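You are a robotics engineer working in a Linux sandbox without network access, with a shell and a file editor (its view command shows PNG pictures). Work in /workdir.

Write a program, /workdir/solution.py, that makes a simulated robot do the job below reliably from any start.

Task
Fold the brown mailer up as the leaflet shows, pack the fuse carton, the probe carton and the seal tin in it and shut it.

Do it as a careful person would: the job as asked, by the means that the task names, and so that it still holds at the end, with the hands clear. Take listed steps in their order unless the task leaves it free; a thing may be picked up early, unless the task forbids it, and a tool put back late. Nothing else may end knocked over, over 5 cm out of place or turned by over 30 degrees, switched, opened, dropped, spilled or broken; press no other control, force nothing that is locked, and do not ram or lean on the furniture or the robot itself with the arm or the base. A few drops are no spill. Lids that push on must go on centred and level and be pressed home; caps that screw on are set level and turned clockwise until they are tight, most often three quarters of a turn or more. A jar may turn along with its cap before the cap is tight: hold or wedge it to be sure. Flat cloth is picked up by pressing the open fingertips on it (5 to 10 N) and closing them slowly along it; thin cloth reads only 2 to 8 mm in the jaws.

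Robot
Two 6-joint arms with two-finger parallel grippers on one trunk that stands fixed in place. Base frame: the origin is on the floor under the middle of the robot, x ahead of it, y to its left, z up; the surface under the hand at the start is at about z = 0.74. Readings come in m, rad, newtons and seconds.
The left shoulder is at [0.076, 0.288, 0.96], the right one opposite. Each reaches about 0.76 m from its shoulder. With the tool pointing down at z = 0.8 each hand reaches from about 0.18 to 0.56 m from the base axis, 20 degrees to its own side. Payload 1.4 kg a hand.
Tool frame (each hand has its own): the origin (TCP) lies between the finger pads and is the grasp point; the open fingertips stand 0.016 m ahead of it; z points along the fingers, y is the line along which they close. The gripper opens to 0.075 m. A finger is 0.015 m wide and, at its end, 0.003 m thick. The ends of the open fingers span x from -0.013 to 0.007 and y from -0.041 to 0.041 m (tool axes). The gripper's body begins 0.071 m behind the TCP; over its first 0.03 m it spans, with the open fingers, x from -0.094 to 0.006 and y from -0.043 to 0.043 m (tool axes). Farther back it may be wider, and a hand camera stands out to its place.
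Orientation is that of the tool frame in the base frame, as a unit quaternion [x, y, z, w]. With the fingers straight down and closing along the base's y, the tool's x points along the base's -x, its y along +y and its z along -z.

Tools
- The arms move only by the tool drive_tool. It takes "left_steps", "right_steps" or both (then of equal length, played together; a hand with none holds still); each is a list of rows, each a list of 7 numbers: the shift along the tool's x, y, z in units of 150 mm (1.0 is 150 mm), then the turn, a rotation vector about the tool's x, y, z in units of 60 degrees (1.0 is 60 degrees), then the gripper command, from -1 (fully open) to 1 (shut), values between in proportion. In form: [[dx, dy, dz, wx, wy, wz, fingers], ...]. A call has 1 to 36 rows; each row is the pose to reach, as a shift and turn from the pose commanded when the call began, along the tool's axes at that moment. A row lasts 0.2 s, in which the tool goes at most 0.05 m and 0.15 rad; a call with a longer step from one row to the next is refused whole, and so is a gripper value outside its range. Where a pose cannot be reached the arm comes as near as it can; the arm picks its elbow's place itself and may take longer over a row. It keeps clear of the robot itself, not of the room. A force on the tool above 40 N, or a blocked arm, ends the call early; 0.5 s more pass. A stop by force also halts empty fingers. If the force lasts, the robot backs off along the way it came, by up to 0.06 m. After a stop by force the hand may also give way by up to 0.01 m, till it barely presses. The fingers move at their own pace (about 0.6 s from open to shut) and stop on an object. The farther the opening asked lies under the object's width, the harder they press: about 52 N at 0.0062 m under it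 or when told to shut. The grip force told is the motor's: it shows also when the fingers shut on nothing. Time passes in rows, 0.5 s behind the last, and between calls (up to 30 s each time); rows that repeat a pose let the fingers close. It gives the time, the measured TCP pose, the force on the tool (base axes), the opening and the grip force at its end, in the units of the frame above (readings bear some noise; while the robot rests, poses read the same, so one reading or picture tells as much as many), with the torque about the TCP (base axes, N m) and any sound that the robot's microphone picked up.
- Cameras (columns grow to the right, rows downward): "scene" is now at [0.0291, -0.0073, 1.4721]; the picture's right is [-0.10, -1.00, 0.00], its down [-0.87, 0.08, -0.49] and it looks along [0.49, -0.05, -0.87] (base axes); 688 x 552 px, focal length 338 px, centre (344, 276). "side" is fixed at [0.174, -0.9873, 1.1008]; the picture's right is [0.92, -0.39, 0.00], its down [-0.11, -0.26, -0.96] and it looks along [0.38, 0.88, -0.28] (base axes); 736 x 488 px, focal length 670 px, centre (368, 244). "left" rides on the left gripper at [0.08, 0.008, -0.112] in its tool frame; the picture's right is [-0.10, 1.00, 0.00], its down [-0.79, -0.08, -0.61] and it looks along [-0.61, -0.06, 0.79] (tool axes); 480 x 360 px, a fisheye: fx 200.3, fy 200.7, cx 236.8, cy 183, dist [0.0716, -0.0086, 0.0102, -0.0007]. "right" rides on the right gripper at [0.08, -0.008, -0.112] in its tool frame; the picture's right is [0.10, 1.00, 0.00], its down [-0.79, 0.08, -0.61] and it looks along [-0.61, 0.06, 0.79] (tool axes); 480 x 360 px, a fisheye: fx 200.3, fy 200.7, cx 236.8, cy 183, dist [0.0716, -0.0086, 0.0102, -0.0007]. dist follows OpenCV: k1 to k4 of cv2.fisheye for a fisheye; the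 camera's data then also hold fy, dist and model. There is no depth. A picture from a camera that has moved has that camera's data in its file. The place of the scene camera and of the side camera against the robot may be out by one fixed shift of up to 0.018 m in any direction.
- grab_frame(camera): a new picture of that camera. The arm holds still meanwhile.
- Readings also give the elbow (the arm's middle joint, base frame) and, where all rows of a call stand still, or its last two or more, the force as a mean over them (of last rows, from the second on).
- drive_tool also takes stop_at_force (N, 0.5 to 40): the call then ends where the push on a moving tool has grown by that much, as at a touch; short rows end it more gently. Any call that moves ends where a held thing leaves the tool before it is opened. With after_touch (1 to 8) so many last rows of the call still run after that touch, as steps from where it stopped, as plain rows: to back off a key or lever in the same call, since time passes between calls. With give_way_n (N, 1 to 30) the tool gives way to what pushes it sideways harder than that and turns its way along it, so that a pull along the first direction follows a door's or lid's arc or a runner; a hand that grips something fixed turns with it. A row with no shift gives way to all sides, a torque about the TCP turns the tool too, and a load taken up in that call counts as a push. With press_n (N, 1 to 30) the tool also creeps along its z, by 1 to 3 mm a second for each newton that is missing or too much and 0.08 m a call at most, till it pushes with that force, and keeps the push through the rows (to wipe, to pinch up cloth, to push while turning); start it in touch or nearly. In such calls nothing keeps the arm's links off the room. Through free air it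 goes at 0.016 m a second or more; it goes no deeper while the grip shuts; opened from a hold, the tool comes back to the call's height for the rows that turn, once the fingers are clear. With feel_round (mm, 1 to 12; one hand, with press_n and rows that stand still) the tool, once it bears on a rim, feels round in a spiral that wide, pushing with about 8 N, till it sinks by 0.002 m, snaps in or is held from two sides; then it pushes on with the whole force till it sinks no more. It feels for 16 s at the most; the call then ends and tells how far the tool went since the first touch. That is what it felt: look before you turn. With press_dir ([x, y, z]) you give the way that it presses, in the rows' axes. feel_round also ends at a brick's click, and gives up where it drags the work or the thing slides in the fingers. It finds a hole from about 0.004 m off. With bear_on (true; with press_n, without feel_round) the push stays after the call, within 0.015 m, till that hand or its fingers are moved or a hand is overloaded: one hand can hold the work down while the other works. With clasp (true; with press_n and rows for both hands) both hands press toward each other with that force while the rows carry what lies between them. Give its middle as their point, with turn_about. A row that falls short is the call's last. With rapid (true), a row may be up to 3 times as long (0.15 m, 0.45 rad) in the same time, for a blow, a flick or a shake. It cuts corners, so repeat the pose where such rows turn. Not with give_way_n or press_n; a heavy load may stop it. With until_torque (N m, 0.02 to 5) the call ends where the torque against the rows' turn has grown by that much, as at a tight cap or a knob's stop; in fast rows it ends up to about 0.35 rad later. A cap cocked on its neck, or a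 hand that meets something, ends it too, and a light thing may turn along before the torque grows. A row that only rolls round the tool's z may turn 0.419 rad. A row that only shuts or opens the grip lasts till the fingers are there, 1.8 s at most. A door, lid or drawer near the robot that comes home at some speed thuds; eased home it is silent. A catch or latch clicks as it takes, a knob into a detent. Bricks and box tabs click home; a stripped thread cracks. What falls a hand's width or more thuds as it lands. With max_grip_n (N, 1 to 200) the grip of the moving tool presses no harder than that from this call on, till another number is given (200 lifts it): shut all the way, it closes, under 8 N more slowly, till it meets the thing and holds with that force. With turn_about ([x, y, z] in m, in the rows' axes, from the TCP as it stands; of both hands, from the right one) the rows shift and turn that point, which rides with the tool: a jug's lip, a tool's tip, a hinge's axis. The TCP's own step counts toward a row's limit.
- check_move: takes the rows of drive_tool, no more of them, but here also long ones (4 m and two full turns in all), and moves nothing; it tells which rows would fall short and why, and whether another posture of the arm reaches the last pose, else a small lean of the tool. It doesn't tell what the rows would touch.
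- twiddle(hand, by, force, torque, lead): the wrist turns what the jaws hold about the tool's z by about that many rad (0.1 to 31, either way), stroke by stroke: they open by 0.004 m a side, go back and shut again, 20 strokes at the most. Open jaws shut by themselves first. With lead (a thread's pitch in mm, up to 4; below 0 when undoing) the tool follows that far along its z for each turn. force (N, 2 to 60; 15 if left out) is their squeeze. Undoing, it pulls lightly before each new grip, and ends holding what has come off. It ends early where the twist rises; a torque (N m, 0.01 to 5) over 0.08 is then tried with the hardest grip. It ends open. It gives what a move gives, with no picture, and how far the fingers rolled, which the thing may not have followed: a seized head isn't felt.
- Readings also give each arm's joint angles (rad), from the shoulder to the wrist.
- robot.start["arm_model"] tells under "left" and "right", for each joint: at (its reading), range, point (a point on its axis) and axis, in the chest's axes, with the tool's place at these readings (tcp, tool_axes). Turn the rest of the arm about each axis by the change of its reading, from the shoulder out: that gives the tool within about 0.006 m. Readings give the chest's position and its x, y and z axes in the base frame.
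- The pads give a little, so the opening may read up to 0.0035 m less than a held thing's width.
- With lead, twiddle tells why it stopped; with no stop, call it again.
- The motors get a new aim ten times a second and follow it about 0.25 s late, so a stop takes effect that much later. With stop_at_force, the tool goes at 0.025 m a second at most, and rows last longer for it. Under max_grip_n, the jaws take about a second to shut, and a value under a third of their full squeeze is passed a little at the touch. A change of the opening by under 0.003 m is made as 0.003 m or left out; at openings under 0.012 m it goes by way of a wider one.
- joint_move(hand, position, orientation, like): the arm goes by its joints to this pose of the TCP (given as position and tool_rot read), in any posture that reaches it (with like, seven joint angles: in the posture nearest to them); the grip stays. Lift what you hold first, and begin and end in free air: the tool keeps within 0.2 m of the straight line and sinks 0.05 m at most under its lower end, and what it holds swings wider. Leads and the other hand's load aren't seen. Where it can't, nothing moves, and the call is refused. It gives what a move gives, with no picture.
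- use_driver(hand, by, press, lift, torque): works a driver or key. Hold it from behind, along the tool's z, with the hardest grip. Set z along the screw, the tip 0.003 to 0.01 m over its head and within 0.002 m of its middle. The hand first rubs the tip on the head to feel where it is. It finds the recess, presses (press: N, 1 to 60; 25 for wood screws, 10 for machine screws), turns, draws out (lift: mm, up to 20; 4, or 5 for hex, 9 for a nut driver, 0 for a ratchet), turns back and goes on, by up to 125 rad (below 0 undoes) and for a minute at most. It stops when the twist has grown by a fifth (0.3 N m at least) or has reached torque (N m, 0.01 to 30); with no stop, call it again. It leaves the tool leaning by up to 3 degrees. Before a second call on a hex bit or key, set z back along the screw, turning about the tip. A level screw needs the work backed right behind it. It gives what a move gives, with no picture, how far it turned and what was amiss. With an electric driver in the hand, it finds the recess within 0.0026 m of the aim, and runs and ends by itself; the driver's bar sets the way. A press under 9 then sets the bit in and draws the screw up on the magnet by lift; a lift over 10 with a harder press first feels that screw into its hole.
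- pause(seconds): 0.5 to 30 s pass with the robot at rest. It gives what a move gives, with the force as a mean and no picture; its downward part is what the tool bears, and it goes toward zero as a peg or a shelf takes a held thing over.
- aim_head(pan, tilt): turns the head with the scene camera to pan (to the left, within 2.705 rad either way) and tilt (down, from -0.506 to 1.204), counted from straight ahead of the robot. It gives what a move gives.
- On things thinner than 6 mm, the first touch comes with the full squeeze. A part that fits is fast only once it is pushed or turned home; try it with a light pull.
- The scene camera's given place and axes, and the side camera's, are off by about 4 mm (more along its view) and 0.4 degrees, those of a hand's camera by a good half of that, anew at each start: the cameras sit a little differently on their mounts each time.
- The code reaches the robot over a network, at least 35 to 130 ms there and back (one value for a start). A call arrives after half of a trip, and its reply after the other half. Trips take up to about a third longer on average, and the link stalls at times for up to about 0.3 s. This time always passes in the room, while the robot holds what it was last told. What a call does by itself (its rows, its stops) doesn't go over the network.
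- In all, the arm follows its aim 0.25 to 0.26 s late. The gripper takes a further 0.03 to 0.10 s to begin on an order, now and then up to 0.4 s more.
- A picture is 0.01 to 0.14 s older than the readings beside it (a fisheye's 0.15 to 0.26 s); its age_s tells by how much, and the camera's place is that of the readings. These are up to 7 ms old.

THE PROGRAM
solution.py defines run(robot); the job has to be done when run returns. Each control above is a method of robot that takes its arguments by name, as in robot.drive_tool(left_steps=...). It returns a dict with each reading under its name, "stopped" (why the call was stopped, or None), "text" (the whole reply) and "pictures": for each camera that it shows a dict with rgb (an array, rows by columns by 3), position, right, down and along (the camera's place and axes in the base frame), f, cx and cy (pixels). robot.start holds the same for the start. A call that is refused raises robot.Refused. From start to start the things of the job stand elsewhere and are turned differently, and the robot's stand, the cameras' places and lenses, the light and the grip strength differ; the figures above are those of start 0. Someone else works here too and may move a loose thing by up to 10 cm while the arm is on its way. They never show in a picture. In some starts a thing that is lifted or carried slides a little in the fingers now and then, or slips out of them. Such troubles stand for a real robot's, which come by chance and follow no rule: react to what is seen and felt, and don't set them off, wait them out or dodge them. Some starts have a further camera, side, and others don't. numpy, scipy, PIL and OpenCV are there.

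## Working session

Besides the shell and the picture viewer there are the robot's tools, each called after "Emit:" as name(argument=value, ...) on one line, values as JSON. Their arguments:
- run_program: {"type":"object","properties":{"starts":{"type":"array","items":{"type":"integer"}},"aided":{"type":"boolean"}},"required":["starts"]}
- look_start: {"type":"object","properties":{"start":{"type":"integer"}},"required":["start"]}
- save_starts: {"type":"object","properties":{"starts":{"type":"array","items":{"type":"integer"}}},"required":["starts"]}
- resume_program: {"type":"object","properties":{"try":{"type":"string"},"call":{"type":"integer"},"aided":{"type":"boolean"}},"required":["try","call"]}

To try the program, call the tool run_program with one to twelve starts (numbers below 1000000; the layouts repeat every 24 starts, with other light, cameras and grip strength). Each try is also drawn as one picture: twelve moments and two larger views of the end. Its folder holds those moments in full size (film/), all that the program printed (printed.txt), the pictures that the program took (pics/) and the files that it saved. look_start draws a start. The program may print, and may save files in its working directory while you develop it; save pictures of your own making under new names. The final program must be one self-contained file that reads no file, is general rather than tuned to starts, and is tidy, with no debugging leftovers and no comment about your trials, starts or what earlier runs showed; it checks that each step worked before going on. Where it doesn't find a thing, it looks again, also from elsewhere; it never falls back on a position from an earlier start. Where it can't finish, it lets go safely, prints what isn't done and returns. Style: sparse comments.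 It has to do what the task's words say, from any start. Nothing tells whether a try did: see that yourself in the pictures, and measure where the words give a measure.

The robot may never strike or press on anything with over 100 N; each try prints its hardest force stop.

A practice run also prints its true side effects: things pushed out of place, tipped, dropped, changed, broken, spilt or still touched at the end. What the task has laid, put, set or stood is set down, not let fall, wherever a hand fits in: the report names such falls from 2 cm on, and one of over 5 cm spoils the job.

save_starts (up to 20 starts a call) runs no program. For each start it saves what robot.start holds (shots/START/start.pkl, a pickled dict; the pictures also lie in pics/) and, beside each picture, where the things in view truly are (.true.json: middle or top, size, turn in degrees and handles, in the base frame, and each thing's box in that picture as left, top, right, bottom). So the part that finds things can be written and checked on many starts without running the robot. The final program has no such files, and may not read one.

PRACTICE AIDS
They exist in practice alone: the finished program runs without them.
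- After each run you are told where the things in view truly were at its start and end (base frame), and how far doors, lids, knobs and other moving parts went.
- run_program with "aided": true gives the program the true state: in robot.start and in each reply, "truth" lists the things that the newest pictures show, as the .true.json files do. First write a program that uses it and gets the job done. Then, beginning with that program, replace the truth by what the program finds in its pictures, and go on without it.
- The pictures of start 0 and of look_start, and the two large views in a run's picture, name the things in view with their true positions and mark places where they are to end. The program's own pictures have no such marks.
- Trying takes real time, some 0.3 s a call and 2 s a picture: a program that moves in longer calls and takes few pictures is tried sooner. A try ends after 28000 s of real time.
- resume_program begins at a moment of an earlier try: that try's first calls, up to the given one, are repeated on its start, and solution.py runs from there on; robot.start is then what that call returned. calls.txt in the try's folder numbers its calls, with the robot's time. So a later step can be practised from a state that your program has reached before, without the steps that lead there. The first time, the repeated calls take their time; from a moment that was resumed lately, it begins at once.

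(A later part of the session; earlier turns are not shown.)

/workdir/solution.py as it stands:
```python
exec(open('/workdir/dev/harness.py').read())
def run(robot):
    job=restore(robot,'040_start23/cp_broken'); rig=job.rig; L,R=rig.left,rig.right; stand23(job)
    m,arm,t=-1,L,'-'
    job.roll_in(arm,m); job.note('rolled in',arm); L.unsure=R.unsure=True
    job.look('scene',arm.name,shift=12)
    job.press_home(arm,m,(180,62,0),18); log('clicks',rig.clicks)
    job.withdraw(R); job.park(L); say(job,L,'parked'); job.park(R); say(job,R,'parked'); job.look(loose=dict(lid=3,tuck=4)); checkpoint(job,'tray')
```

```bash
cd /workdir/dev; cat src/e_motion.py src/g_bench.py src/h_fold.py
```

```text
STIFFNESS = 1000 * vec(75, 75, 75, 12, 11.5, 10.5)
FRICTION = np.radians([0.15, 0.42, 0.38, 0.33, 0.28, 0.25])
FLEX = np.radians([0.06, 0.06, 0.06, 0.3, 0.3, 0.3]) / 1000
MASSES, USUAL_WEIGHT = vec(1.2, 0.9, 0.45, 0.4, 0.9), vec(0, 9300, 5100, 400, 0, 0)
TIP = vec(-3, 0, 16)
OPEN = 75.0
ROW = 0.2


class Failed(Exception):
    pass


class Aim:
    """Where a tool should truly be, its opening, and the force it should exert at a point of it."""

    def __init__(self, T, width, force=(0, 0, 0), point=TIP, torque=(0, 0, 0)):
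        self.T, self.width = T, width
        self.force, self.point, self.torque = vec(*force), vec(*point), vec(*torque)

    def but(self, **changes):
        return Aim(**(vars(self) | changes))

    def shifted(self, by):
        return self.but(T=pose(by) @ self.T)

    def spot(self):
        return apply(self.T, self.point)

    def toward(self, other, t):
        R = blend(self.T, other.T, t)[:3, :3]
        a, b = apply(self.T, other.point), other.spot()
        mixed = {k: (1 - t) * vars(self)[k] + t * vars(other)[k] for k in ("width", "force", "point", "torque")}
        return Aim(pose(a + t * (b - a) - R @ other.point, R), **mixed)


def aim_at(place, R, width, point=TIP, force=(0, 0, 0)):
    return Aim(pose(place - R @ vec(*point), R), width, force, point)


class Arm:
    """One arm, with what separates its readings and commands from where it truly is."""

    def __init__(self, name, start):
        self.name = name
        self.chain = Chain(start["arm_model"][name], start["chest position"])
        self.side = self.chain.side
        self.offset, self.lead = np.zeros(6), np.zeros(6)
        self.read(start)
        self.commanded = self.chain.fk(self.read_q)
        self.aim, self.unsure = Aim(self.T, self.width), False
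        self.mount = inv(self.commanded) @ Picture(name, start["pictures"][name]).T

    def read(self, reply):
        def value(key):
            return np.array(reply.get(f"{self.name}_mean {key}", reply[f"{self.name}_{key}"]))

        self.read_q = self.chain.ik(pose(1000 * value("position"), Rotation.from_quat(value("tool_rot")).as_matrix()))
        if self.read_q is None:
            self.read_q = value("joint angles")[Chain.USED]
        self.width, self.squeeze = 1000 * float(value("width")), float(value("gripper_force"))
        self.felt = np.r_[value("force"), 1000 * value("torque")]

    def error(self, q, load):
        T, points, dirs = self.chain.links(q)
        centres = np.vstack([(points[1:3] + points[2:4]) / 2, points[4:], apply(T, (-35, 0, -90))])
        moments = MASSES * (centres - points[:, None]).transpose(2, 0, 1) * np.triu(np.ones((6, 5)), -1)
        weight = 9.81 * (dirs[:, 1] * moments[0].sum(1) - dirs[:, 0] * moments[1].sum(1))
        return self.offset + FLEX * (weight - USUAL_WEIGHT - load)

    def load(self):
        """The joint torques with which the arm pushes on things."""
        q = self.chain.ik(self.commanded)
        return np.zeros(6) if q is None else STIFFNESS * (q - self.lead - self.read_q)

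    @property
    def q(self):
        return self.read_q + self.error(self.read_q, self.load())

    @property
    def T(self):
        return self.chain.fk(self.q)

    def spot(self, point=None):
        return apply(self.T, self.aim.point if point is None else point)

    def push(self):
        """The force that the fingertips exert."""
        J = self.chain.jacobian(self.q, self.aim.point)[1][:3]
        return np.linalg.lstsq(J.T / FRICTION[:, None] / STIFFNESS[:, None], self.load() / FRICTION / STIFFNESS, None)[0]

    def shape(self):
        return Shape(self.chain, self.q, self.width)

    def resync(self):
        load = -self.chain.jacobian(self.read_q)[1].T @ self.felt
        self.commanded, self.lead = self.chain.fk(self.read_q + load / STIFFNESS), np.zeros(6)
        self.aim, self.unsure = Aim(self.T, self.aim.width, point=self.aim.point), True

    def commands(self, aims):
        """For each aim, the lead that overcomes the joints' friction and the pose to command."""
        out, lead, before = [], self.lead, self.chain.ik(self.aim.T)
        for aim in aims:
            q = self.chain.ik(aim.T)
            if q is None:
                raise Failed(f"a place is out of the {self.name} arm's reach")
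            if before is not None:
                lead = np.clip(lead + 1.5 * (q - before), -FRICTION, FRICTION)
            load = self.chain.jacobian(q, aim.point)[1].T @ np.r_[aim.force, aim.torque]
            before, q = q, q - self.error(q, load) + load / STIFFNESS + lead
            out.append((aim, lead, self.chain.fk(np.clip(q, self.chain.low + 0.01, self.chain.high - 0.01))))
        return out

    def timed(self, way, speed, spin):
        """The aims from the present one on, the share of the time at which each is due, and the rows needed."""
        aims = [self.aim] + list(way)
        cost = [0.0]
        for a, b in zip(aims, aims[1:]):
            d, turn = gap(a.T, b.T)
            push = np.linalg.norm(a.force - b.force)
            cost.append(cost[-1] + max(d / speed, turn / spin, push / 12, abs(a.width - b.width) / 120, 0.01) / ROW)
        return aims, np.array(cost) / cost[-1], cost[-1]


def along(aims, marks, t):
    i = int(np.clip(np.searchsorted(marks, t) - 1, 0, len(aims) - 2))
    return aims[i].toward(aims[i + 1], (t - marks[i]) / (marks[i + 1] - marks[i]))


def find_path(start, goal, free, low, high):
    """Joint postures from start to goal with free straight ways between them (RRT-Connect)."""
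    weight = vec(450, 450, 300, 260, 200, 130)
    rng = np.random.default_rng(0)

    def advance(a, b):
        n = 1 + int(np.linalg.norm((b - a) * weight) / 14)
        for i in range(1, n + 1):
            if not free(a + (b - a) * i / n):
                return a + (b - a) * max(i - 2, 0) / n, False
        return b, True

    if advance(start, goal)[1]:
        return [start, goal]
    trees = [([start], [None]), ([goal], [None])]

    def grow(tree, q):
        i = int(np.argmin(np.linalg.norm((np.array(tree[0]) - q) * weight, axis=1)))
        end, arrived = advance(tree[0][i], q)
        tree[0].append(end)
        tree[1].append(i)
        return end, arrived

    def branch(tree, i):
        return [] if i is None else branch(tree, tree[1][i]) + [tree[0][i]]

    for k in range(400):
        spread = vec(0.5, 0.35, 0.35, 0.5, 0.5, 0.6) * (0.5 + k / 200)
        q = start + (goal - start) * rng.random() + spread * (rng.standard_normal(6) - vec(0, 0.7, 0.3, 0, 0, 0))
        end, _ = grow(trees[k % 2], np.clip(q, low, high))
        if grow(trees[1 - k % 2], end)[1]:
            break
    else:
        return None
    path = branch(trees[0], len(trees[0][0]) - 1) + branch(trees[1], len(trees[1][0]) - 1)[-2::-1]
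    for _ in range(25):
        if len(path) < 3:
            break
        i, j = np.sort(rng.choice(len(path) - 1, 2, replace=False))
        a, b = (path[k] + (path[k + 1] - path[k]) * rng.random() for k in (i, j))
        if advance(a, b)[1]:
            path = path[:i + 1] + [a, b] + path[j + 1:]
    return path


class Rig:
    """Moves the two arms."""

    def __init__(self, robot):
        self.robot = robot
        self.arms = {name: Arm(name, robot.start) for name in HANDS}
        self.left, self.right = self.arms.values()
        self.clicks, self.recovering = 0, False

    def other(self, arm):
        return self.right if arm is self.left else self.left

    def take(self, reply):
        self.clicks += sum(line.count("click") for line in reply["text"].splitlines() if line.startswith("heard"))
        for arm in self.arms.values():
            arm.read(reply)
        return reply

    def move(self, ways, speed=150.0, spin=36.0, still=1, resume=2, **options):
        """Leads each arm through its aims; tells whether the move ran to its end."""
        timed = {arm: arm.timed(way, speed, spin) for arm, way in ways.items()}
        pace = np.ones(int(np.ceil(max(rows for _, _, rows in timed.values()))))
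        times = np.cumsum(np.r_[0.4, pace, 0.4, 0.15] if speed > 60 else pace)
        plan = {}
        for arm, (aims, marks, _) in timed.items():
            shares = times / times[-1]
            if len(aims) > 2 and len(ways) > 1:
                shares = np.interp(shares, np.linspace(0, 1, len(marks)), marks)
            plan[arm] = arm.commands([along(aims, marks, t) for t in shares])
            plan[arm] += plan[arm][-1:] * still
        return self.play(plan, resume, options)

    def play(self, plan, resume, options):
        """Sends planned commands, and takes them up again where card that left the jaws has ended a call."""
        last, steps = {arm: arm.commanded for arm in plan}, {arm: [] for arm in plan}
        for row in zip(*plan.values()):
            jumps = [gap(last[arm], T) for arm, (_, _, T) in zip(plan, row)]
            n = max(int(max(d / 48, turn / 8.3)) + 1 for d, turn in jumps)
            for arm, (aim, lead, T) in zip(plan, row):
                steps[arm] += [(aim, lead, blend(last[arm], T, (k + 1) / n)) for k in range(n)]
                last[arm] = T
        total = max(map(len, steps.values()))
        for part in np.array_split(np.arange(total), int(np.ceil(total / 36))):
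            text = self.drive({arm: [steps[arm][i] for i in part] for arm in plan}, options)
            if text is None:
                continue
            self.recover(plan)
            slipped = re.search(r"stopped in row (\d+).*held thing", text)
            if not (slipped and resume):
                return False
            first = part[0] + min(max(int(slipped[1]) - 2, 0), len(part) - 1)
            return self.play({arm: own[first:] for arm, own in steps.items()}, resume - 1, options)
        return True

    def drive(self, steps, options):
        """One call of the arms; gives the reply's text if it fell short."""
        rows = {}
        for arm, own in steps.items():
            relative = [(inv(arm.commanded) @ T, aim.width) for aim, _, T in own]
            rows[arm.name + "_steps"] = [
                [*map(float, T[:3, 3] / 150), *map(float, logm(T[:3, :3]) * 3 / np.pi),
                 float(np.clip(1 - 2 * width / OPEN, -1, 1))] for T, width in relative]
            arm.aim, arm.lead, arm.commanded = own[-1]
        reply = self.take(self.robot.drive_tool(**rows, **options))
        return reply["text"] if reply["stopped"] or "out of reach" in reply["text"] else None

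    def recover(self, moving):
        """A call that falls short resets both arms' commands, so a hand that was pressing has to press anew."""
        self.take(self.robot.pause(seconds=0.8))
        for arm in self.arms.values():
            aim = arm.aim
            arm.resync()
            if arm not in moving and np.linalg.norm(aim.force) > 1 and not self.recovering:
                self.recovering = True
                self.move({arm: [aim.shifted((arm.spot() - aim.spot()) * (1, 1, 0))]}, speed=40)
                self.recovering = False

    def settle(self, arm):
        """Makes the robot's commanded pose exactly the one that is kept here, in free air."""
        turn = Rotation.from_matrix(arm.commanded[:3, :3]).as_quat()
        try:
            self.take(self.robot.joint_move(hand=arm.name, position=(arm.commanded[:3, 3] / 1000).tolist(),
                                            orientation=turn.tolist(), like=np.insert(arm.read_q, 2, 0).tolist()))
            arm.unsure = False
        except self.robot.Refused:
            pass

    def route(self, arm, goal, things, margin=15.0):
        """Aims that lead to the goal clear of the furniture, the other arm and the given balls."""
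        chain, width = arm.chain, max(arm.aim.width, goal.width)
        partner = self.other(arm).shape().balls() + (0, 0, 0, 15)
        things = np.vstack([things, partner])

        def room(q):
            shape = Shape(chain, q, width)
            return min(shape.from_furniture(), shape.from_balls(things))

        start, end = chain.ik(arm.aim.T), chain.ik(goal.T)
        if start is None or end is None or chain.slack(end) < 0:
            return None
        ends = [(chain.fk(q), min(room(q), margin) - 1.5) for q in (start, end)]

        def free(q):
            T = chain.fk(q)
            need = min([margin] + [least + 0.15 * gap(T, near)[0] for near, least in ends])
            return room(q) > need

        low, high = chain.low + 0.06, chain.high - 0.06
        low[[2, 4]], high[4] = (0.55, 0.3), np.pi - 0.3
        path = find_path(start, end, free, low, high)
        if path is None:
            return None
        postures = [a + (b - a) * t for a, b in zip(path, path[1:])
                    for t in np.linspace(0, 1, 2 + int(np.abs(b - a).max() / 0.03))[1:]]
        widths = np.linspace(arm.aim.width, goal.width, len(postures) + 1)[1:]
        return [Aim(chain.fk(q), w) for q, w in zip(postures[:-1], widths)] + [goal]

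    def travel(self, arm, goal, things, margin=15.0):
        for _ in range(3):
            way = self.route(arm, goal, things, margin) or self.route(arm, goal, things, margin / 3)
            if way is None:
                break
            if self.move({arm: way}, speed=220, spin=40):
                if arm.unsure:
                    self.settle(arm)
                return
        raise Failed(f"the {arm.name} arm finds no free way")


def pointing(heading, tilt, camera):
    """Tool axes: fingers leaning from straight down toward heading by tilt, camera toward the given side."""
    return axes(unit(heading) * sind(tilt) - EZ * cosd(tilt), camera)


def fingertip(place, R, toward, width=0.0, force=(0, 0, 0)):
    """The aim that touches a place with the corner of the fingertips that leads toward a direction."""
    local = R.T @ toward
    point = vec(-2.5 + 8.5 * np.tanh(6 * local[0]), (width / 2 + 3) * np.tanh(6 * local[1]), 16)
    return aim_at(place, R, width, point, force)


def between(keys, count):
    spots = np.linspace(0, len(keys) - 1, count)
    legs = np.minimum(spots.astype(int), max(len(keys) - 2, 0))
    keys = [pose(R=R) for R in list(keys) + [keys[-1]]]
    return [blend(keys[i], keys[i + 1], t - i)[:3, :3] for i, t in zip(legs, spots)]


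def swing(start, goal, pivot=(0, 0, 0), turn=None):
    """Poses on the bench from start to goal along which the pivot goes straight."""
    turn = wrap(yaw_of(goal) - yaw_of(start)) if turn is None else turn
    a, b = apply(start, pivot), apply(goal, pivot)
    turns = [rot(EZ, yaw_of(start) + t * turn) for t in np.linspace(0, 1, 13)]
    return [pose(place - R @ vec(*pivot), R) for place, R in zip(np.linspace(a, b, 13), turns)]


class Bench:
    """The robot at its bench, with what it knows of the things there."""

    def __init__(self, robot):
        self.robot = robot
        self.rig = Rig(robot)
        self.eyes = Eyes(self.rig)
        self.box, self.near_edge = None, 0.0
        self.fixtures = np.zeros((0, 4))
        self.rng = np.random.default_rng(0)

< truncated lines 344-549 >
...sses the card onto the bench at a place, clear of the shapes that the mailer is to take."""
        place = self.box.at(x, y, 2 * HALF)
        aim, = self.stroke(arm, [(lambda R: fingertip(place, R, -EZ), self.around(arm, *shapes))], keys, want=5)
        self.approach(arm, aim, 30 * unit(EZ - aim.T[:3, 2]))
        self.move(arm, aim, aim.but(force=-force * EZ), speed=40)

    def brace(self, arm, push):
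        """Lets the other hand, if it holds the card down, lean against a push that this one is to make."""
        holder = self.rig.other(arm)
        if holder.aim.force[2] < -5:
            self.move(holder, holder.aim.but(force=holder.aim.force * EZ - 0.4 * push * (1, 1, 0)))

    def pry(self, arm, panel, edge, angles, push, keys):
        """Lifts a lying panel by friction: a fingertip bears on its edge and takes it up until its creases give."""
        flat = self.box
        inward = -flat.dir(*PANELS[panel][2])
        stations = []
        for t in np.linspace(0, 1, 7) ** 1.3:
            box = flat.but({k: flat.angles[k] + t * (a - flat.angles[k]) for k, a in angles.items()})
            F = box.frames()[panel]
            force = push * min(1, 1.75 - 1.25 * t) * (-F[:3, :3] @ vec(*PANELS[panel][2], 0) + 0.25 * min(1, 2.5 * t) * F[:3, 2])
            stations.append((partial(finger, apply(F, (*edge, 0.5)), inward=inward, width=45, toward=-EZ, force=force),
                             self.around(arm, box, touched=[name for k in angles for name in offspring(k)])))
        way = self.stroke(arm, stations, keys, freedom=(0, 0.5, 0))
        first = way[0].but(force=-3 * EZ)
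        self.approach(arm, first.shifted(-7 * inward), 25 * EZ)
        self.move(arm, first.shifted(-7 * inward), speed=20)
        self.brace(arm, push * inward)
        self.move(arm, first.shifted(4 * inward), first.shifted(4 * inward).but(force=4.5 * inward - 3 * EZ), speed=20)
        self.note("pry in", arm)
        miss = arm.spot() - first.spot()
        if miss @ inward < 9:
            way = [aim.shifted(miss) for aim in way]
            self.move(arm, way[0].but(force=way[0].force - 2 * EZ), *way[1:], speed=40)
            self.note("pry up", arm)
        off = arm.aim.but(force=(0, 0, 0))
        self.move(arm, off, off.shifted(-12 * unit(arm.aim.force) + 4 * EZ), speed=50)
        self.brace(arm, np.zeros(3))
        self.box = flat.but({k: max(flat.angles[k], 0.5 * (a - 18)) for k, a in angles.items()})

    def resistance(self, box, crease, panel, spot):
        """The push on a panel that keeps its crease folded as in box."""
        point, axis = crease_line(crease)
        frames = box.frames()
        normal, F = frames[panel][:3, 2], frames[crease]
        lever = cross(apply(frames[panel], (*spot, 0)) - apply(F, point), normal) @ (F[:3, :3] @ axis)
        strain = np.clip((box.angles[crease] - self.box.angles[crease]) / 28, 0, 1)
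        return strain * (0.45 + 0.011 * box.angles[crease]) * crease_length(crease) / max(lever, 40) * normal

    def sweep_way(self, arm, crease, panel, spot, angles, keys, bent=None):
        """Aims for the shut fingertips that push a panel round its crease through the given angles."""
        stations = []
        for a in angles:
            box = self.box.but({crease: a} | (bent or {}))
            F, force = box.frames()[panel], self.resistance(box, crease, panel, spot)
            stations.append((partial(fingertip, apply(F, (*spot, 0)), toward=F[:3, 2], force=force),
                             self.around(arm, box, touched=offspring(crease))))
        return self.stroke(arm, stations, keys)

    def crease(self, arm, crease, panel, spot, keys, dwell, end=LIMIT, bent=None, drag=0.0):
        """Folds a panel as far as it goes and keeps it there, so that it springs back to about upright."""
        angles = np.linspace(self.box.angles[crease] - 6, end, 12)
        way = self.sweep_way(arm, crease, panel, spot, angles, keys, bent)
        way = [aim.but(force=aim.force - drag * np.linalg.norm(aim.force) * EZ) for aim in way]
        out = unit(way[0].spot() - way[1].spot()) - way[0].T[:3, 2]
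        self.approach(arm, way[0], 22 * unit(out * (1, 1, 0) + max(out[2], 0) * EZ))
        self.fold_along(arm, way, angles, crease, dwell)

    def fold_along(self, arm, way, angles, crease, dwell):
        if np.linalg.norm(way[-1].force) > 4:
            self.brace(arm, way[-4].force)
        self.move(arm, *way, way[-1].but(force=1.2 * way[-1].force), speed=60)
        self.note("creased", arm)
        for seconds in np.diff(np.r_[np.arange(0, dwell, 30), dwell]):
            self.rig.take(self.robot.pause(seconds=float(seconds)))
        rest = 0.6 * angles[-1] - 8 + 0.9 * np.sqrt(dwell)
        back = [aim.but(force=aim.force * max(a - rest, 0) / (angles[-1] - rest))
                for aim, a in zip(way, angles) if a > rest - 22]
        self.move(arm, *back[::-1], speed=80)
        self.box = self.box.but({crease: rest})
        self.withdraw(arm)

    def get_under(self, arm, crease, panel, spot, angles, keys, bent=None):
        """Slips the open gripper's outer finger under a raised edge; gives the aims that take it round a crease."""
        inward, stations = -self.box.dir(*PANELS[panel][2]), []
        for a in angles:
            share = min(1, (a - angles[0]) / 25)
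            box = self.box.but({crease: a} | {k: self.box.angles[k] * (1 - share) + b * share for k, b in (bent or {}).items()})
            F = box.frames()[panel]
            place, force = apply(F, (*spot, 0 if stations else -10)), self.resistance(box, crease, panel, spot)
            place[2] = max(place[2], BENCH + 4)
            stations.append((partial(finger, place, inward=inward, width=36, toward=F[:3, 2] - EZ, force=force),
                             self.around(arm, box, touched=offspring(crease))))
        way = self.stroke(arm, stations, keys, freedom=(0.5, 0.5, 0.5))
        outside = way[0].shifted(-26 * inward + 2 * EZ)
        self.approach(arm, outside, 25 * EZ - 10 * inward)
        self.move(arm, outside, way[0], speed=30)
        self.note("under", arm)
        return way

    def right_wall(self, arm, m, wall, keys):
        """Takes an ear in the jaws and draws its wall upright by it."""
        ear, side = wall + "_ear" + SIDE[m], 1 if wall == "back" else -1
        stations = []
        for a in np.linspace(self.box.angles[wall], 94, 4):
            box = self.box.but({wall: a, ear: 90})
            force = -side * box.dir(0, 0.08 * max(a - 70, 0))
            stations.append((partial(aim_at, box.on(ear, m * 128, side * 108, HALF), width=0.0, point=(-3, 0, 8), force=force),
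                             self.around(arm, box, touched=[ear, "front_ear" + SIDE[m], "back_ear" + SIDE[m]])))
        way = self.stroke(arm, stations, keys, 8, (0.5, 0.5, 0.1))
        self.approach(arm, way[0].but(width=36.0), 35 * EZ)
        self.grip(arm, 15)
        self.move(arm, *way[1:], speed=25, still=3)
        self.note("righted", arm)
        self.box = self.box.but({wall: 81, ear: 88})
        self.move(arm, arm.aim.but(force=(0, 0, 0)), still=0)
        self.let_go(arm, 30.0)
        self.withdraw(arm, 45 * EZ)

    def leaning(self, m, inward, rearward):
        """Axes for a hand at a side wall, its fingers tilted toward the middle and toward the lid."""
        return axes(self.box.dir(-m * np.tan(np.radians(inward)), np.tan(np.radians(rearward)), -1), self.box.dir(0, -1))

    def side_shape(self, arm, m, rise, first, second):
        """The inner wall's frame with a side folded so, and the things around the hand then."""
        outer, top, inner, *ears = rolled(m)
        box = self.box.but({outer: rise, top: first, inner: second} | {k: max(rise, self.box.angles[k]) for k in ears})
        return box.frames()[inner], self.around(arm, box, touched=rolled(m))

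    def break_top(self, arm, m):
        """Pushes a raised side close above its top crease, so that this one gives before the inner wall's does."""
        up, first, second = (self.box.angles[k] for k in list(rolled(m))[:3])
        course = [(rise, first + 2 * t, second + 2 * t, t) for rise, t in zip(np.linspace(up - 12, 88, 5), np.linspace(0, 2.5, 5))]
        course += [(90, fold, second + 12, 7.5) for fold in np.linspace(first + 22, 100, 4)]
        stations = []
        for *shape, push in course:
            F, things = self.side_shape(arm, m, *shape)
            force = push * (F[:3, 2] if sum(shape) < 170 else self.box.dir(-0.15 * m, 0, -1.1))
            stations.append((partial(fingertip, apply(F, (m * (INNER_X + 16), -8, 0)), toward=F[:3, 2], force=force), things))
        way = self.stroke(arm, stations, [self.leaning(m, *tilts) for tilts in ((58, 28), (48, 33), (20, 33))])
        self.approach(arm, way[0], self.box.dir(m * 25, 0, 5))
        self.move(arm, *way[:6], speed=40, still=3)
        self.note("top loaded", arm)
        self.move(arm, *way[6:], speed=40, still=8)
        self.note("top broken", arm)
        off = way[-1].but(force=(0, 0, 0))
        self.move(arm, off, off.shifted(self.box.dir(m * 25, 0, 35)), off.shifted(self.box.dir(m * 75, 0, 60)))
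        self.box = self.box.but(dict(zip(rolled(m), (48, 50, second))))

    def roll_way(self, arm, m):
        """Aims with which the inner finger rolls a side's inner wall over the ears while the outer one backs the wall."""
        up, first, second = (self.box.angles[k] for k in list(rolled(m))[:3])
        course = [(up - 9, first - 3, second - 3)] + [(up + t * (88 - up), first + 20 * t, second + 12 * t) for t in np.linspace(0, 1, 4)]
        for fold in np.linspace(first + second + 32, 180, 7)[1:]:
            top = np.interp(fold, (first + second + 32, 160, 180), (first + 20, 90, 64))
            course.append((90, top, fold - top))

        def straddle(place, backing, force, R):
            across = R[:, 1] * np.sign(R[:, 1] @ self.box.dir(m, 0))
            width = np.clip(((backing - place) @ across).max(), 0, OPEN)
            return finger(place, R, self.box.dir(m, 0), width, -EZ, force)

        stations, keys = [], []
        for rise, top, inner in course:
            (F, things), turn = self.side_shape(arm, m, rise, top, inner), rise + top + inner
            place = apply(F, (m * (INNER_X + np.interp(turn, (195, 270), (50, 42))), -8, 0))
            wall, clear = self.box.but({"outer" + SIDE[m]: rise}), np.interp(turn, (150, 180, 240), (90, 16, 0))
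            backing = [wall.on("outer" + SIDE[m], m * (FLOOR_X + h), -8, -clear) for h in (min(place[2] - BENCH, WALL), WALL + 1)]
            force = np.interp(rise - up, (0, 30), (0, 1)) * np.interp(turn, (115, 200), (1.5, 3)) * F[:3, 2]
            stations.append((partial(straddle, place, np.array(backing), force if turn < 180 else force * EZ), things))
            keys.append(self.leaning(m, np.interp(turn, (55, 143, 210, 270), (53, 27, 3, -15)), 34))
        return self.stroke(arm, stations, keys[::5], freedom=(0.3, 0.5, 0.2))

    def tilt_jaws(self, arm, m, outward, down, **options):
        """Tilts the jaws that straddle a side wall; turning them outward takes the inner wall down, back lifts it."""
        here = Aim(arm.T, arm.aim.width)
        across = here.T[:3, 1] * np.sign(here.T[:3, 1] @ self.box.dir(m, 0))
        turn = turn_about(here.spot(), self.box.dir(0, -m), outward - np.degrees(np.arcsin(across[2])))
        self.move(arm, here.but(force=-down * EZ), here.but(T=turn @ here.T, force=-down * EZ), speed=30, still=2, **options)
        self.note(f"tilted {np.degrees(np.arcsin(across[2])):.0f} to {outward}", arm)

    def roll_in(self, arm, m):
        """Rolls a side's inner wall over the ears, eases its tabs over the floor and leaves them in their slots."""
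        way = self.roll_way(arm, m)
        self.approach(arm, way[0], 25 * unit(way[0].spot() - way[1].spot() + 5 * EZ))
        self.move(arm, *way[:5], speed=40, still=3)
        self.note("half", arm)
        self.move(arm, *way[5:9], speed=40, still=3)
        self.note("more", arm)
        self.move(arm, *way[9:], speed=40, still=3)
        self.note("rolled", arm)
        for _ in range(3):
            self.grip(arm, 25)
            self.tilt_jaws(arm, m, 2, 2)
            if arm.width < 11:
                break
            self.let_go(arm, arm.width + 14)
            self.tilt_jaws(arm, m, 14, 0)
        self.let_go(arm, 13.0)
        self.note("eased", arm)
        self.grip(arm, 12)
        self.tilt_jaws(arm, m, 17, 10)
        self.move(arm, Aim(arm.T, 0.0))
        self.let_go(arm, 44.0)
        self.withdraw(arm, -60 * arm.aim.T[:3, 2])
        self.box = self.box.but(rolled(m))

    def press_home(self, arm, m, stance, force):
        """Presses on a side wall's top with the fingers' edge; tells whether the tabs clicked."""
        aim = aim_at(self.box.at(m * 91, 0, WALL + 4), self.axes(m, stance)[0], 12.0, (6, 0, 2))
        self.approach(arm, aim, 30 * EZ)
        self.move(arm, aim, aim.but(force=-force * EZ), speed=30, still=2)
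        self.note("pressed", arm)
        self.withdraw(arm, 45 * EZ)

    def hold_ears(self, arm, m, stance, out=44.0, force=11.0):
        """Lays a finger across each ear of one side and draws them down and together, which rights both walls."""
        edge = np.interp(out, (36, 58), (125.5, 113))
        R, way = self.axes(-m, stance)[0], []
        for t in np.linspace(0, 1, 4):
            box = self.box.but({wall: self.box.angles[wall] * (1 - t) + 93 * t for wall in ("front", "back")})
            a, b = (box.on(wall + "_ear" + SIDE[m], m * (EAR_X + out), side * edge, HALF) for wall, side in (("front", -1), ("back", 1)))
            way.append(aim_at((a + b) / 2, R, min((b - a) @ box.dir(0, 1) - 7, OPEN), (6, 0, 0), -(0.6 + 0.4 * t) * force * EZ))
        self.approach(arm, way[0], 30 * EZ)
        self.move(arm, way[0].but(force=(0, 0, 0)), way[0], speed=20)
        self.note("on ears", arm)
        self.move(arm, *way[1:], speed=8, still=3)
        self.note("ears held", arm)
        self.box = box.but({"front": 90, "back": 90})

    def grip(self, arm, force):
        self.rig.move({arm: [arm.aim.but(width=0.0)]}, speed=50, still=6, max_grip_n=force)

    def let_go(self, arm, width):
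        self.rig.move({arm: [arm.aim.but(width=width)]}, speed=50, still=2, max_grip_n=200)

    def lead_by_tuck(self, arm, goal):
        """Takes the upright tuck flap in the jaws and slides the mailer to a pose by it."""
        m = arm.side
        hand = pose((-m * 62, 292, HALF), axes(vec(m * sind(57), -cosd(57), 0), vec(-m * cosd(57), -sind(57), 0)))
        boxes = [self.box.but(T=T) for T in swing(self.box.T, goal)]
        way = [Aim(box.frames()["tuck"] @ hand, 0.0) for box in boxes]
        self.approach(arm, way[0].but(width=50.0), -55 * way[0].T[:3, 2])
        self.grip(arm, 20)
        self.move(arm, *way[1:], speed=90)
        self.box = boxes[-1]
        self.let_go(arm, 50.0)
        self.withdraw(arm, -55 * arm.aim.T[:3, 2])

    def note(self, *words):
        pass
```

```bash
cd /workdir/dev; sed -n 36,220p src/g_bench.py; sed -n 1,30p src/h_fold.py
```

```text
        self.eyes = Eyes(self.rig)
        self.box, self.near_edge = None, 0.0
        self.fixtures = np.zeros((0, 4))
        self.rng = np.random.default_rng(0)

    def obstacles(self):
        return np.vstack([self.fixtures, card_balls(self.box)])

    def around(self, arm, *boxes, touched=()):
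        """All that stands up from the bench and is in an arm's way."""
        partner = self.rig.other(arm).shape().balls() + (0, 0, 0, 8)
        return np.vstack([self.fixtures, partner] + [card_balls(box, touched, False) for box in boxes or [self.box]])

    def move(self, arm, *way, speed=60.0, **options):
        return self.rig.move({arm: way}, speed, **options)

    def travel(self, arm, goal, margin=15.0):
        self.rig.travel(arm, goal, self.obstacles(), margin)

    def approach(self, arm, aim, back):
        self.travel(arm, aim.but(force=(0, 0, 0)).shifted(back))
        self.move(arm, aim.but(force=(0, 0, 0)).shifted(3 * unit(back)), speed=50)

    def withdraw(self, arm, by=None):
        aim = arm.aim.but(force=(0, 0, 0))
        self.move(arm, aim, aim.shifted(-35 * aim.T[:3, 2] if by is None else by), speed=80)

    def park(self, arm):
        self.travel(arm, Aim(pose((260, arm.side * 440, 1000), axes(-EZ, -EX)), arm.aim.width))

    def room(self, arm, aim, things):
        """How far an aim keeps from joint limits (a degree counts as 3 mm), furniture and things."""
        q = arm.chain.ik(aim.T)
        if q is None or arm.chain.slack(q) < 0 or apply(aim.T, TIP)[2] < BENCH - 2:
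            return -100.0
        shape = Shape(arm.chain, q, aim.width)
        return min(3 * arm.chain.slack(q), shape.from_furniture(tips=False), shape.from_balls(things))

    def stroke(self, arm, stations, keys, want=13.0, freedom=(1, 1, 1)):
        """Aims through the stations, each a way to place the hand and the things around it then.

        The hand turns through the key axes, which are bent as far as it takes to get room."""
        def aims(bends):
            turned = [R @ expm(np.radians(b)) for R, b in zip(keys, bends)]
            return [place(R) for (place, _), R in zip(stations, between(turned, len(stations)))]

        def score(bends, bar):
            cost, least = 0.12 * np.linalg.norm(bends), want
            for aim, (_, things) in zip(aims(bends), stations):
                least = min(least, self.room(arm, aim, things))
                if least - cost <= bar:
                    break
            return least - cost, least

        rng, bends = np.random.default_rng(1), np.zeros((len(keys), 3))
        best, least = score(bends, -np.inf)
        for size in np.geomspace(20, 3, 200):
            if least >= want:
                break
            trial = bends + size * vec(*freedom) * rng.standard_normal(bends.shape) * (rng.random((len(keys), 1)) < 0.7)
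            result = score(trial, best)
            if result[0] > best:
                (best, least), bends = result, trial
        self.last_room = least, np.linalg.norm(bends)
        if least < -10:
            raise Failed(f"the {arm.name} hand has no room")
        return aims(bends)

    def teaching_view(self, arm):
        """The hand's pose above the blank whose picture tells most about the arm."""
        k = 12 * HANDS.index(arm.name)
        cov = self.eyes.cov[k:k + 12, k:k + 12]
        things = np.vstack([self.obstacles(), self.rig.other(arm).shape().balls() + (0, 0, 0, 30)])
        rim = np.vstack([apply(F, RIMS[name][1]) for name, F in self.box.frames().items()])
        best = (0, None)
        for _ in range(400):
            place = self.box.at(0, 50, 0) + self.rng.uniform((-150, -200, 70), (120, 200, 170))
            R = pointing(rot(EZ, self.rng.uniform(0, 360)) @ EX, self.rng.uniform(0, 60), self.rng.standard_normal(3))
            aim = Aim(pose(place, R), OPEN)
            sight = apply(inv(aim.T @ arm.mount), rim)
            shown = np.mean((np.abs(sight[:, 0]) < 1.4 * sight[:, 2]) & (np.abs(sight[:, 1] + 0.3 * sight[:, 2]) < 0.8 * sight[:, 2]))
            if shown < 0.55 or arm.side * place[1] < -60 or self.room(arm, aim, things) < 40:
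                continue
            q = arm.chain.ik(aim.T)
            camera = aim.T[:3, :3] @ arm.mount[:3, :3]
            A = np.hstack([arm.chain.jacobian(q, arm.mount[:3, 3])[1], block_diag(camera, camera)])
            A /= vec(1.5, 1.5, 1.5, 0.005, 0.005, 0.005)[:, None]
            gain = np.linalg.slogdet(np.eye(6) + A @ cov @ A.T)[1] * (0.5 + shown)
            best = max(best, (gain, aim), key=lambda pair: pair[0])
        return best[1]

    def calibrate(self, rounds=6):
        for _ in range(rounds):
            names = ["scene"]
            for arm in self.rig.arms.values():
                view = self.teaching_view(arm)
                if view is not None:
                    self.travel(arm, view, 30)
                    names.append(arm.name)
            self.box = self.eyes.learn([self.eyes.picture(name) for name in names], self.box) or self.box

    def look(self, *names, shift=8.0, loose=None, lift=0.05, scan=None):
        """Updates the mailer from new pictures; scan gives creases that may be anywhere in a range."""
        self.pics = pics = [self.eyes.picture(name) for name in names or ["scene"]]
        scan = scan or {}
        loose = dict.fromkeys(scan, 4) | (loose or {})

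        def fitted(box, slid, reach):
            for pic in pics:
                self.eyes.place(pic)
            return fit_mailer(pics, box, slid, loose, lift, reach)

        def scanned(box):
            for crease, (low, high) in scan.items():
                options = sorted(np.arange(low, high + 1, 3.0), key=lambda a: abs(a - box.angles[crease]))
                box = min((box.but({crease: a}) for a in options), key=partial(mismatch, pics))
            return box

        def tried(box, slid, reach):
            box = fitted(scanned(fitted(box, slid, reach)), shift, (7, 5, 3, 3, 2))
            box.mismatch = mismatch(pics, box)
            return box

        found = [tried(scanned(self.box), shift, (10, 7, 5))]
        if found[0].match < 0.9:
            found += [tried(box, 25, (28, 20, 14, 10, 7, 5)) for box in (self.box, found[0])]
        self.box = min(found, key=lambda box: box.mismatch)
        return self.box

    def dragging(self, arm, places, lean, camera):
        """Aims for a fingertip that goes through places, pointing away from its arm's foot."""
        outward = [unit((place - arm.chain.points[0]) * (1, 1, 0)) for place in places]
        return [fingertip(place, pointing(out, lean, rot(EZ, camera) @ -out), -EZ) for place, out in zip(places, outward)]

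    def slide(self, poses, arms):
        """Takes the mailer through poses under pressed fingertips: one can shift it, two can also turn it."""
        boxes = [self.box.but(T=T) for T in poses]
        samples = [boxes[i] for i in np.linspace(0, len(boxes) - 1, 4).round().astype(int)]
        standing = [np.vstack([self.fixtures, card_balls(box, lying=False)]) for box in samples]
        spots = [p for name, p in PRESS_SPOTS if all(abs(self.box.angles[k]) < 3 for k in lineage(name))
                 and min(box.at(*p)[0] for box in samples) > self.near_edge + 25]

        def grips(arm):
            found = []
            for i in self.rng.permutation(len(spots))[:60]:
                for lean, camera in self.rng.permutation([(a, b) for a in (20, 35, 50) for b in (-80, 0, 80)]):
                    aims = self.dragging(arm, [box.at(*spots[i]) for box in samples], lean, camera)
                    if all(self.room(arm, aim, things) > 20 for aim, things in zip(aims, standing)):
                        found.append((spots[i], lean, camera, aims))
                        break
            return found

        def merit(choice):
            spread = np.linalg.norm(choice[0][0] - choice[-1][0])
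            return min(spread, 220) - 0.4 * sum(np.linalg.norm(grip[0]) for grip in choice)

        def apart(choice):
            shapes = [[Shape(arm.chain, arm.chain.ik(aim.T), 0) for aim in grip[3]] for arm, grip in zip(arms, choice)]
            return all(a.from_balls(b.balls(1)) > 35 for a, b in zip(*shapes))

        choices = sorted(product(*map(grips, arms)), key=merit, reverse=True)
        choice = next((c for c in choices[:400] if len(c) == 1 or apart(c)), None)
        if choice is None:
            raise Failed("no place on the blank suits the fingers")
        ways = {}
        for arm, (spot, lean, camera, _) in zip(arms, choice):
            places = np.array([box.at(*spot) for box in boxes])
            aims = self.dragging(arm, places, lean, camera)
            pull = np.gradient(places, axis=0)
            pull /= np.linalg.norm(pull, axis=1, keepdims=True) + 1
            ways[arm] = [aim.but(force=8 * (0.45 * way - EZ)) for aim, way in zip(aims, pull)]
            self.approach(arm, aims[0], 30 * EZ)
        self.rig.move({arm: [way[0].but(force=-8 * EZ)] for arm, way in ways.items()}, speed=30)
        self.rig.move(ways, speed=70)
        for arm in arms:
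            self.note("slid", arm)
        self.rig.move({arm: [arm.aim.shifted((arm.aim.spot() - arm.spot()) * (1, 1, 0))] for arm in arms}, speed=40)
        for arm in arms:
            self.note("slid on", arm)
        self.box = boxes[-1]
        ends = {arm: arm.aim.shifted((arm.spot() - arm.aim.spot()) * (1, 1, 0)).but(force=(0, 0, 0)) for arm in arms}
        self.rig.move({arm: [end, end.shifted(40 * EZ)] for arm, end in ends.items()}, speed=80)


LIMIT = 140.0


def finger(place, R, inward, width, toward, force=(0, 0, 0)):
    """The aim that puts the inner edge of the open gripper's outer fingertip at a place."""
    corner = -2.5 + 8.5 * np.tanh(6 * R[:, 0] @ toward)
    return aim_at(place, R, width, (corner, -np.sign(R[:, 1] @ inward) * width / 2, 16), force)


def rolled(m):
    return {name + SIDE[m]: 90.0 for name in ("outer", "top", "inner", "front_ear", "back_ear")}


class Folder(Bench):
    """The ways of holding, lifting and folding the card.

    A stance gives the hand's heading, its lean from the vertical and the side of its camera, in the mailer's
    frame; mirror is -1 where the mailer's left and right are to be swapped."""

    def axes(self, mirror, *stances):
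        def way(angle):
            return self.box.dir(mirror * cosd(angle), sind(angle))

        return [pointing(way(heading), lean, way(camera)) for heading, lean, camera in stances]

    def hold(self, arm, x, y, keys, force, *shapes):
        """Presses the card onto the bench at a place, clear of the shapes that the mailer is to take."""
        place = self.box.at(x, y, 2 * HALF)
```

```bash
cd /workdir; cut -c1-230 runs/040_start23/out.txt | grep -v '^\[...\]     r' | head -60; sed -n 1,200p dev/harness.py
```

```text
[304] top loaded l at [-85.2 -13.7  80.7] off [-2.4 -5.7 -4.6] push [ 5.6  1.7 -7.7] felt [ 6.2  1.6 -6. ] w 0.0
[305] top loaded box [445, 2, 741] -89.0 0 top-=23 inner-=44 outer-=90 front_ear-=97 back=88 inner+=86 front=88 back_ear-=90 outer+=90 back_ear+=90 top+=94
[306] top broken l at [-70.5 -20.7  46.4] off [  9.2 -12.7 -11.2] push [-3.  -1.2 -2.4] felt [-1.9 -1.1 -4.2] w 0.0
[307] top broken box [445, 2, 741] -89.0 0 inner-=70 front_ear-=89 top-=76 outer-=88 back_ear-=89 back=88 inner+=86 front=88 outer+=90 back_ear+=90 top+=94
[310] fit  m=0.94 n=388 [441.4   4.1 739.9] -88.4 | true [445, 2, 741] -89.0 outer-=49~0(48) inner-=48~4(37) top-=28~3(41)
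== checkpoint broken call 310 t=678
   stroke left room 12 bend 7 [(42, 45, -90), (85, 34, -90), (112, 36, -90)]
[313] half l at [-50.7  -6.9  64.1] off [-3.2  1.1  2. ] push [ 1.8  1.6 -6.1] felt [ 1.9  1.5 -3.8] w 65.0
[314] half box [445, 2, 741] -89.0 0 inner-=62 top-=54 outer-=75 front_ear-=99 back_ear-=88 back=88 inner+=86 front=88 outer+=90 back_ear+=90 top+=94
[315] more l at [-68.7  -6.8  31.7] off [3.4 1.2 1.8] push [-0.4  0.1 -1.2] felt [ 1.4  1.7 -2. ] w 29.8
[316] more box [445, 2, 741] -89.0 0 inner-=74 outer-=90 top-=81 front_ear-=93 back_ear-=90 front=91 back=88 inner+=86 outer+=90 back_ear+=90 top+=94
   ![317] stopped in row 5 (left hand): the held thing left the tool; the commanded pose is now the measured one
[318] rolled l at [-84.2  -6.7  32.8] off [0. 0. 0.] push [-0.  -0.3  0.8] felt [ 0.5  0.2 -0. ] w 14.8
[319] rolled box [445, 1, 742] -89.0 0 inner-=109 outer-=90 top-=69 front_ear-=91 back_ear-=90 front=91 back=88 inner+=86 outer+=90 back_ear+=90 top+=94
[321] tilted 6 to 2 l at [-90.4   0.8  39.1] off [ 1.3  0.  -0.6] push [-0.3 -0.2 -1.4] felt [-0.   0.2 -2.6] w 8.8
[322] tilted 6 to 2 box [446, -2, 742] -88.0 0 inner-=114 outer-=90 top-=66 front_ear-=90 back_ear-=90 front=91 back=88 inner+=86 outer+=90 back_ear+=90 top+=94
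[323] eased l at [-90.6   0.1  38. ] off [ 1.  -0.7 -1.6] push [-0.6 -1.  -0.4] felt [-1.1 -0.6 -1.1] w 13.0
[324] eased box [446, -1, 741] -88.0 0 inner-=109 outer-=90 top-=67 front_ear-=90 back_ear-=90 front=91 back=88 inner+=86 outer+=90 back_ear+=90 top+=94
   ![326] heard: click, click
[326] tilted 2 to 17 l at [-72.8   1.3  36.8] off [19.1  2.5 -0.7] push [-2.7 -2.8 -2. ] felt [  2.9   0.6 -10.2] w 14.4
[327] tilted 2 to 17 box [453, -18, 741] -87.0 0 inner-=100 outer-=90 front_ear-=90 top-=80 back_ear-=90 front=91 back=88 inner+=86 outer+=90 back_ear+=90 top+=94
[330] rolled in l at [-66.4 -36.1  81.4] off [-4.3 -2.7 -3.1] push [0.4 0.1 0.1] felt [-0.5 -0.8 -0. ] w 44.0
[331] rolled in box [453, -18, 741] -87.0 0 top-=79 front=91 front_ear-=90 back=89 inner-=100 outer-=90 inner+=86 outer+=90 back_ear+=90 back_ear-=90 top+=94
   ![332] stopped in row 18 (left hand): the held thing left the tool; the commanded pose is now the measured one
[336] pressed l at [-89.7  -0.7  71.8] off [ 1.3 -0.7 -0.2] push [ -0.5  -0.5 -18.5] felt [  0.9   1.6 -20. ] w 12.4
[337] pressed box [454, -14, 742] -123.0 0 front_ear-=90 front=90 top-=86 back=89 inner-=94 outer-=90 inner+=86 outer+=90 back_ear+=90 top+=94 back_ear-=90 lid=-4
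clicks 2
[342] fit  m=0.88 n=206 [467.3 -19.1 739.9] -110.8 | true [471, -23, 741] -112.0 lid=-1~1(nan) tuck=19~2(nan)
== checkpoint tray call 342 t=737
# development harness: exec'd by solution.py during experiments
import builtins
exec(open('/workdir/dev/env.py').read())
_out=open('out.txt','w')
def log(*a): builtins.print(*a,file=_out,flush=True)
class Proxy:
    def __init__(s,robot,n=0): s._r=robot; s.start=robot.start; s.n=n; s.Refused=robot.Refused; s.rec=[]; s.truth=robot.start.get('truth'); s.t=robot.start.get('time_s',0)
    def __getattr__(s,k):
        f=getattr(s._r,k)
        def call(**a):
            r=f(**a); s.n+=1; s.t=r.get('time_s',s.t)
            if r.get('truth'): s.truth=r['truth']
            s.rec.append((s.n,k,a,r))
            if k in('drive_tool','pause','joint_move'):
                for l in r['text'].split('\n'):
                    if not any(w in l for w in('_position','_rot','_force:','_torque','_width','_joint','_elbow','chest','head pan','time_s','joints allow','mean force','mean torque','stops so far')): log(f'   ![{s.n}]',l[:220])
            return r
        return call
    def save(s): pickle.dump((s.start,s.rec),open('log.pkl','wb'))
import signal,threading
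def watchdog(seconds):
    def bark():
        import faulthandler
        log('WATCHDOG'); faulthandler.dump_traceback(file=_out); os._exit(3)
    t=threading.Timer(seconds,bark); t.daemon=True; t.start()
watchdog(float(os.environ.get('DOG',1200)))
def checkpoint(job,name,**extra):
    r=job.robot; job.robot=job.rig.robot=None; pics=job.__dict__.pop('pics',None)
    pickle.dump((r.n,dump_state(job),extra),open(f'cp_{name}.pkl','wb')); job.robot=job.rig.robot=r; job.pics=pics; log(f'== checkpoint {name} call {r.n} t={r.t:.0f}')
def dump_state(o):
    if type(o).__name__ in('Bench','Folder','Job','Rig','Eyes','Arm','Aim','Mailer','Chain','Item'): return ('OBJ',type(o).__name__,{k:dump_state(v) for k,v in vars(o).items() if k not in('rig','left','right','reply') or type(o).__name__ in('Bench','Folder','Job')})
    if isinstance(o,dict): return {k:dump_state(v) for k,v in o.items()}
    if isinstance(o,list): return [dump_state(v) for v in o]
    return o
def load_state(o):
    if isinstance(o,tuple) and len(o)==3 and isinstance(o[0],str) and o[0]=='OBJ':
        c=globals().get('Job',Folder) if o[1] in('Bench','Folder','Job') else globals()[o[1]];x=c.__new__(c);x.__dict__.update({k:load_state(v) for k,v in o[2].items()});return x
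    if isinstance(o,dict): return {k:load_state(v) for k,v in o.items()}
    if isinstance(o,list): return [load_state(v) for v in o]
    return o
def restore(robot,path):
    n,state,extra=pickle.load(open('/workdir/runs/'+path+'.pkl','rb'));job=load_state(state)
    job.robot=job.rig.robot=Proxy(robot,n);job.eyes.rig=job.rig;job.rig.left,job.rig.right=job.rig.arms.values();job.extra=extra;job.__dict__.setdefault('near_edge',200.);job.rig.__dict__.setdefault('clicks',0);job.rig.recovering=False;[a.__dict__.setdefault('unsure',False) for a in job.rig.arms.values()];return job
def tell(job,tag='',cam='scene',grab=True):
    if grab: job.robot.grab_frame(camera=cam)
    T={t['name']:t for t in job.robot.truth};b=T.get('brown mailer',{})
    log(f'[{job.robot.n}]',tag,'box',[round(1000*v) for v in b.get('centre',[])],b.get('yaw'),b.get('tilt'),' '.join(f"{SHORT[k[13:]]}={t['now']:.0f}" for k,t in T.items() if 'now' in t and abs(t['now'])>.6))
    return {SHORT[k[13:]]:t['now'] for k,t in T.items() if 'now' in t}
def say(job,arm,tag=''):
    B=inv(job.box.T);R=B[:3,:3]
    log(f'[{job.robot.n}]',tag,arm.name[0],'at',apply(B,arm.spot()),'off',R@(arm.spot()-arm.aim.spot()),'push',R@arm.push(),'felt',-R@arm.felt[:3],'w %.1f'%arm.width)
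def _note(job,tag,arm=None,cam=None):
    if arm: say(job,arm,tag); say(job,job.rig.other(arm),'   ')
    tell(job,tag,cam or (arm.name if arm else 'scene'))
Folder.note=_note
_stroke=Bench.stroke
def stance_of(job,R,mirror=1):
    z,x=job.box.T[:3,:3].T@R[:,2],job.box.T[:3,:3].T@R[:,0];c=x-z*x[2]/z[2]
    return tuple(int(round(v)) for v in(np.degrees(np.arctan2(z[1],mirror*z[0])),np.degrees(np.arccos(-z[2])),np.degrees(np.arctan2(c[1],mirror*c[0]))))
def _logged_stroke(job,arm,stations,keys,*a,**k):
    try: return _stroke(job,arm,stations,keys,*a,**k)
    finally:
        if job.last_room[1]>0:
            log('   stroke',arm.name,'room %.0f bend %.0f'%job.last_room,[stance_of(job,R) for R in keys])
            if os.environ.get('SEARCH'): search(job,arm,stations,keys)
def search(job,arm,stations,keys):
    rng=np.random.default_rng(0);idx=np.linspace(0,len(stations)-1,len(keys)).round().astype(int);found=[]
    def rooms(ks): return [job.room(arm,p(R),th) for (p,th),R in zip(stations,between(ks,len(stations)))]
    log('      nominal',np.array(rooms(keys)))
    for i,R0 in zip(idx,keys):
        c=[]
        for _ in range(1500):
            R=job.axes(1,(rng.uniform(-180,180),75*rng.random()**.7,rng.uniform(-180,180)))[0];r=job.room(arm,stations[i][0](R),stations[i][1])
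            c.append((min(r,16)-.03*gap(pose(R=R),pose(R=R0))[1],round(r),stance_of(job,R)))
        log('      key',i,[x[1:] for x in sorted(c,reverse=True)[:4]])
Bench.stroke=_logged_stroke
def compare(job,tag=''):
    T={t['name']:t for t in job.robot.truth};tr={SHORT[k[13:]]:t['now'] for k,t in T.items() if 'now' in t};b=job.box
    log(f'[{job.robot.n}] fit {tag} m={b.match:.2f} n={sum(b.seen.values()):.0f}',b.T[:3,3],'%.1f'%yaw_of(b.T),'| true',[round(1000*v) for v in T.get('brown mailer',{}).get('centre',[])],T.get('brown mailer',{}).get('yaw'),' '.join(f'{k}={b.angles[k]:.0f}~{b.doubt[k]:.0f}({tr.get(k,np.nan):.0f})' for k in b.doubt))
    for p in job.pics: cv2.imwrite(f'fit_{job.robot.n}_{p.name}.png',overlay(p,b,2 if p.name!='scene' else 2)[...,::-1])
_look=Bench.look
def _logged_look(job,*a,**k):
    b=_look(job,*a,**k)
    if job.robot.truth: compare(job)
    return b
Bench.look=_logged_look

def stand23(job):
    u,v=vec(cosd(-109),sind(-109),0),vec(.946*sind(25),-.326*sind(25),cosd(25))
    job.fixtures=balls([vec(652,-291,873)+a*u+b*v for a in np.linspace(-205,205,15) for b in np.linspace(-140,140,10)],18)
```

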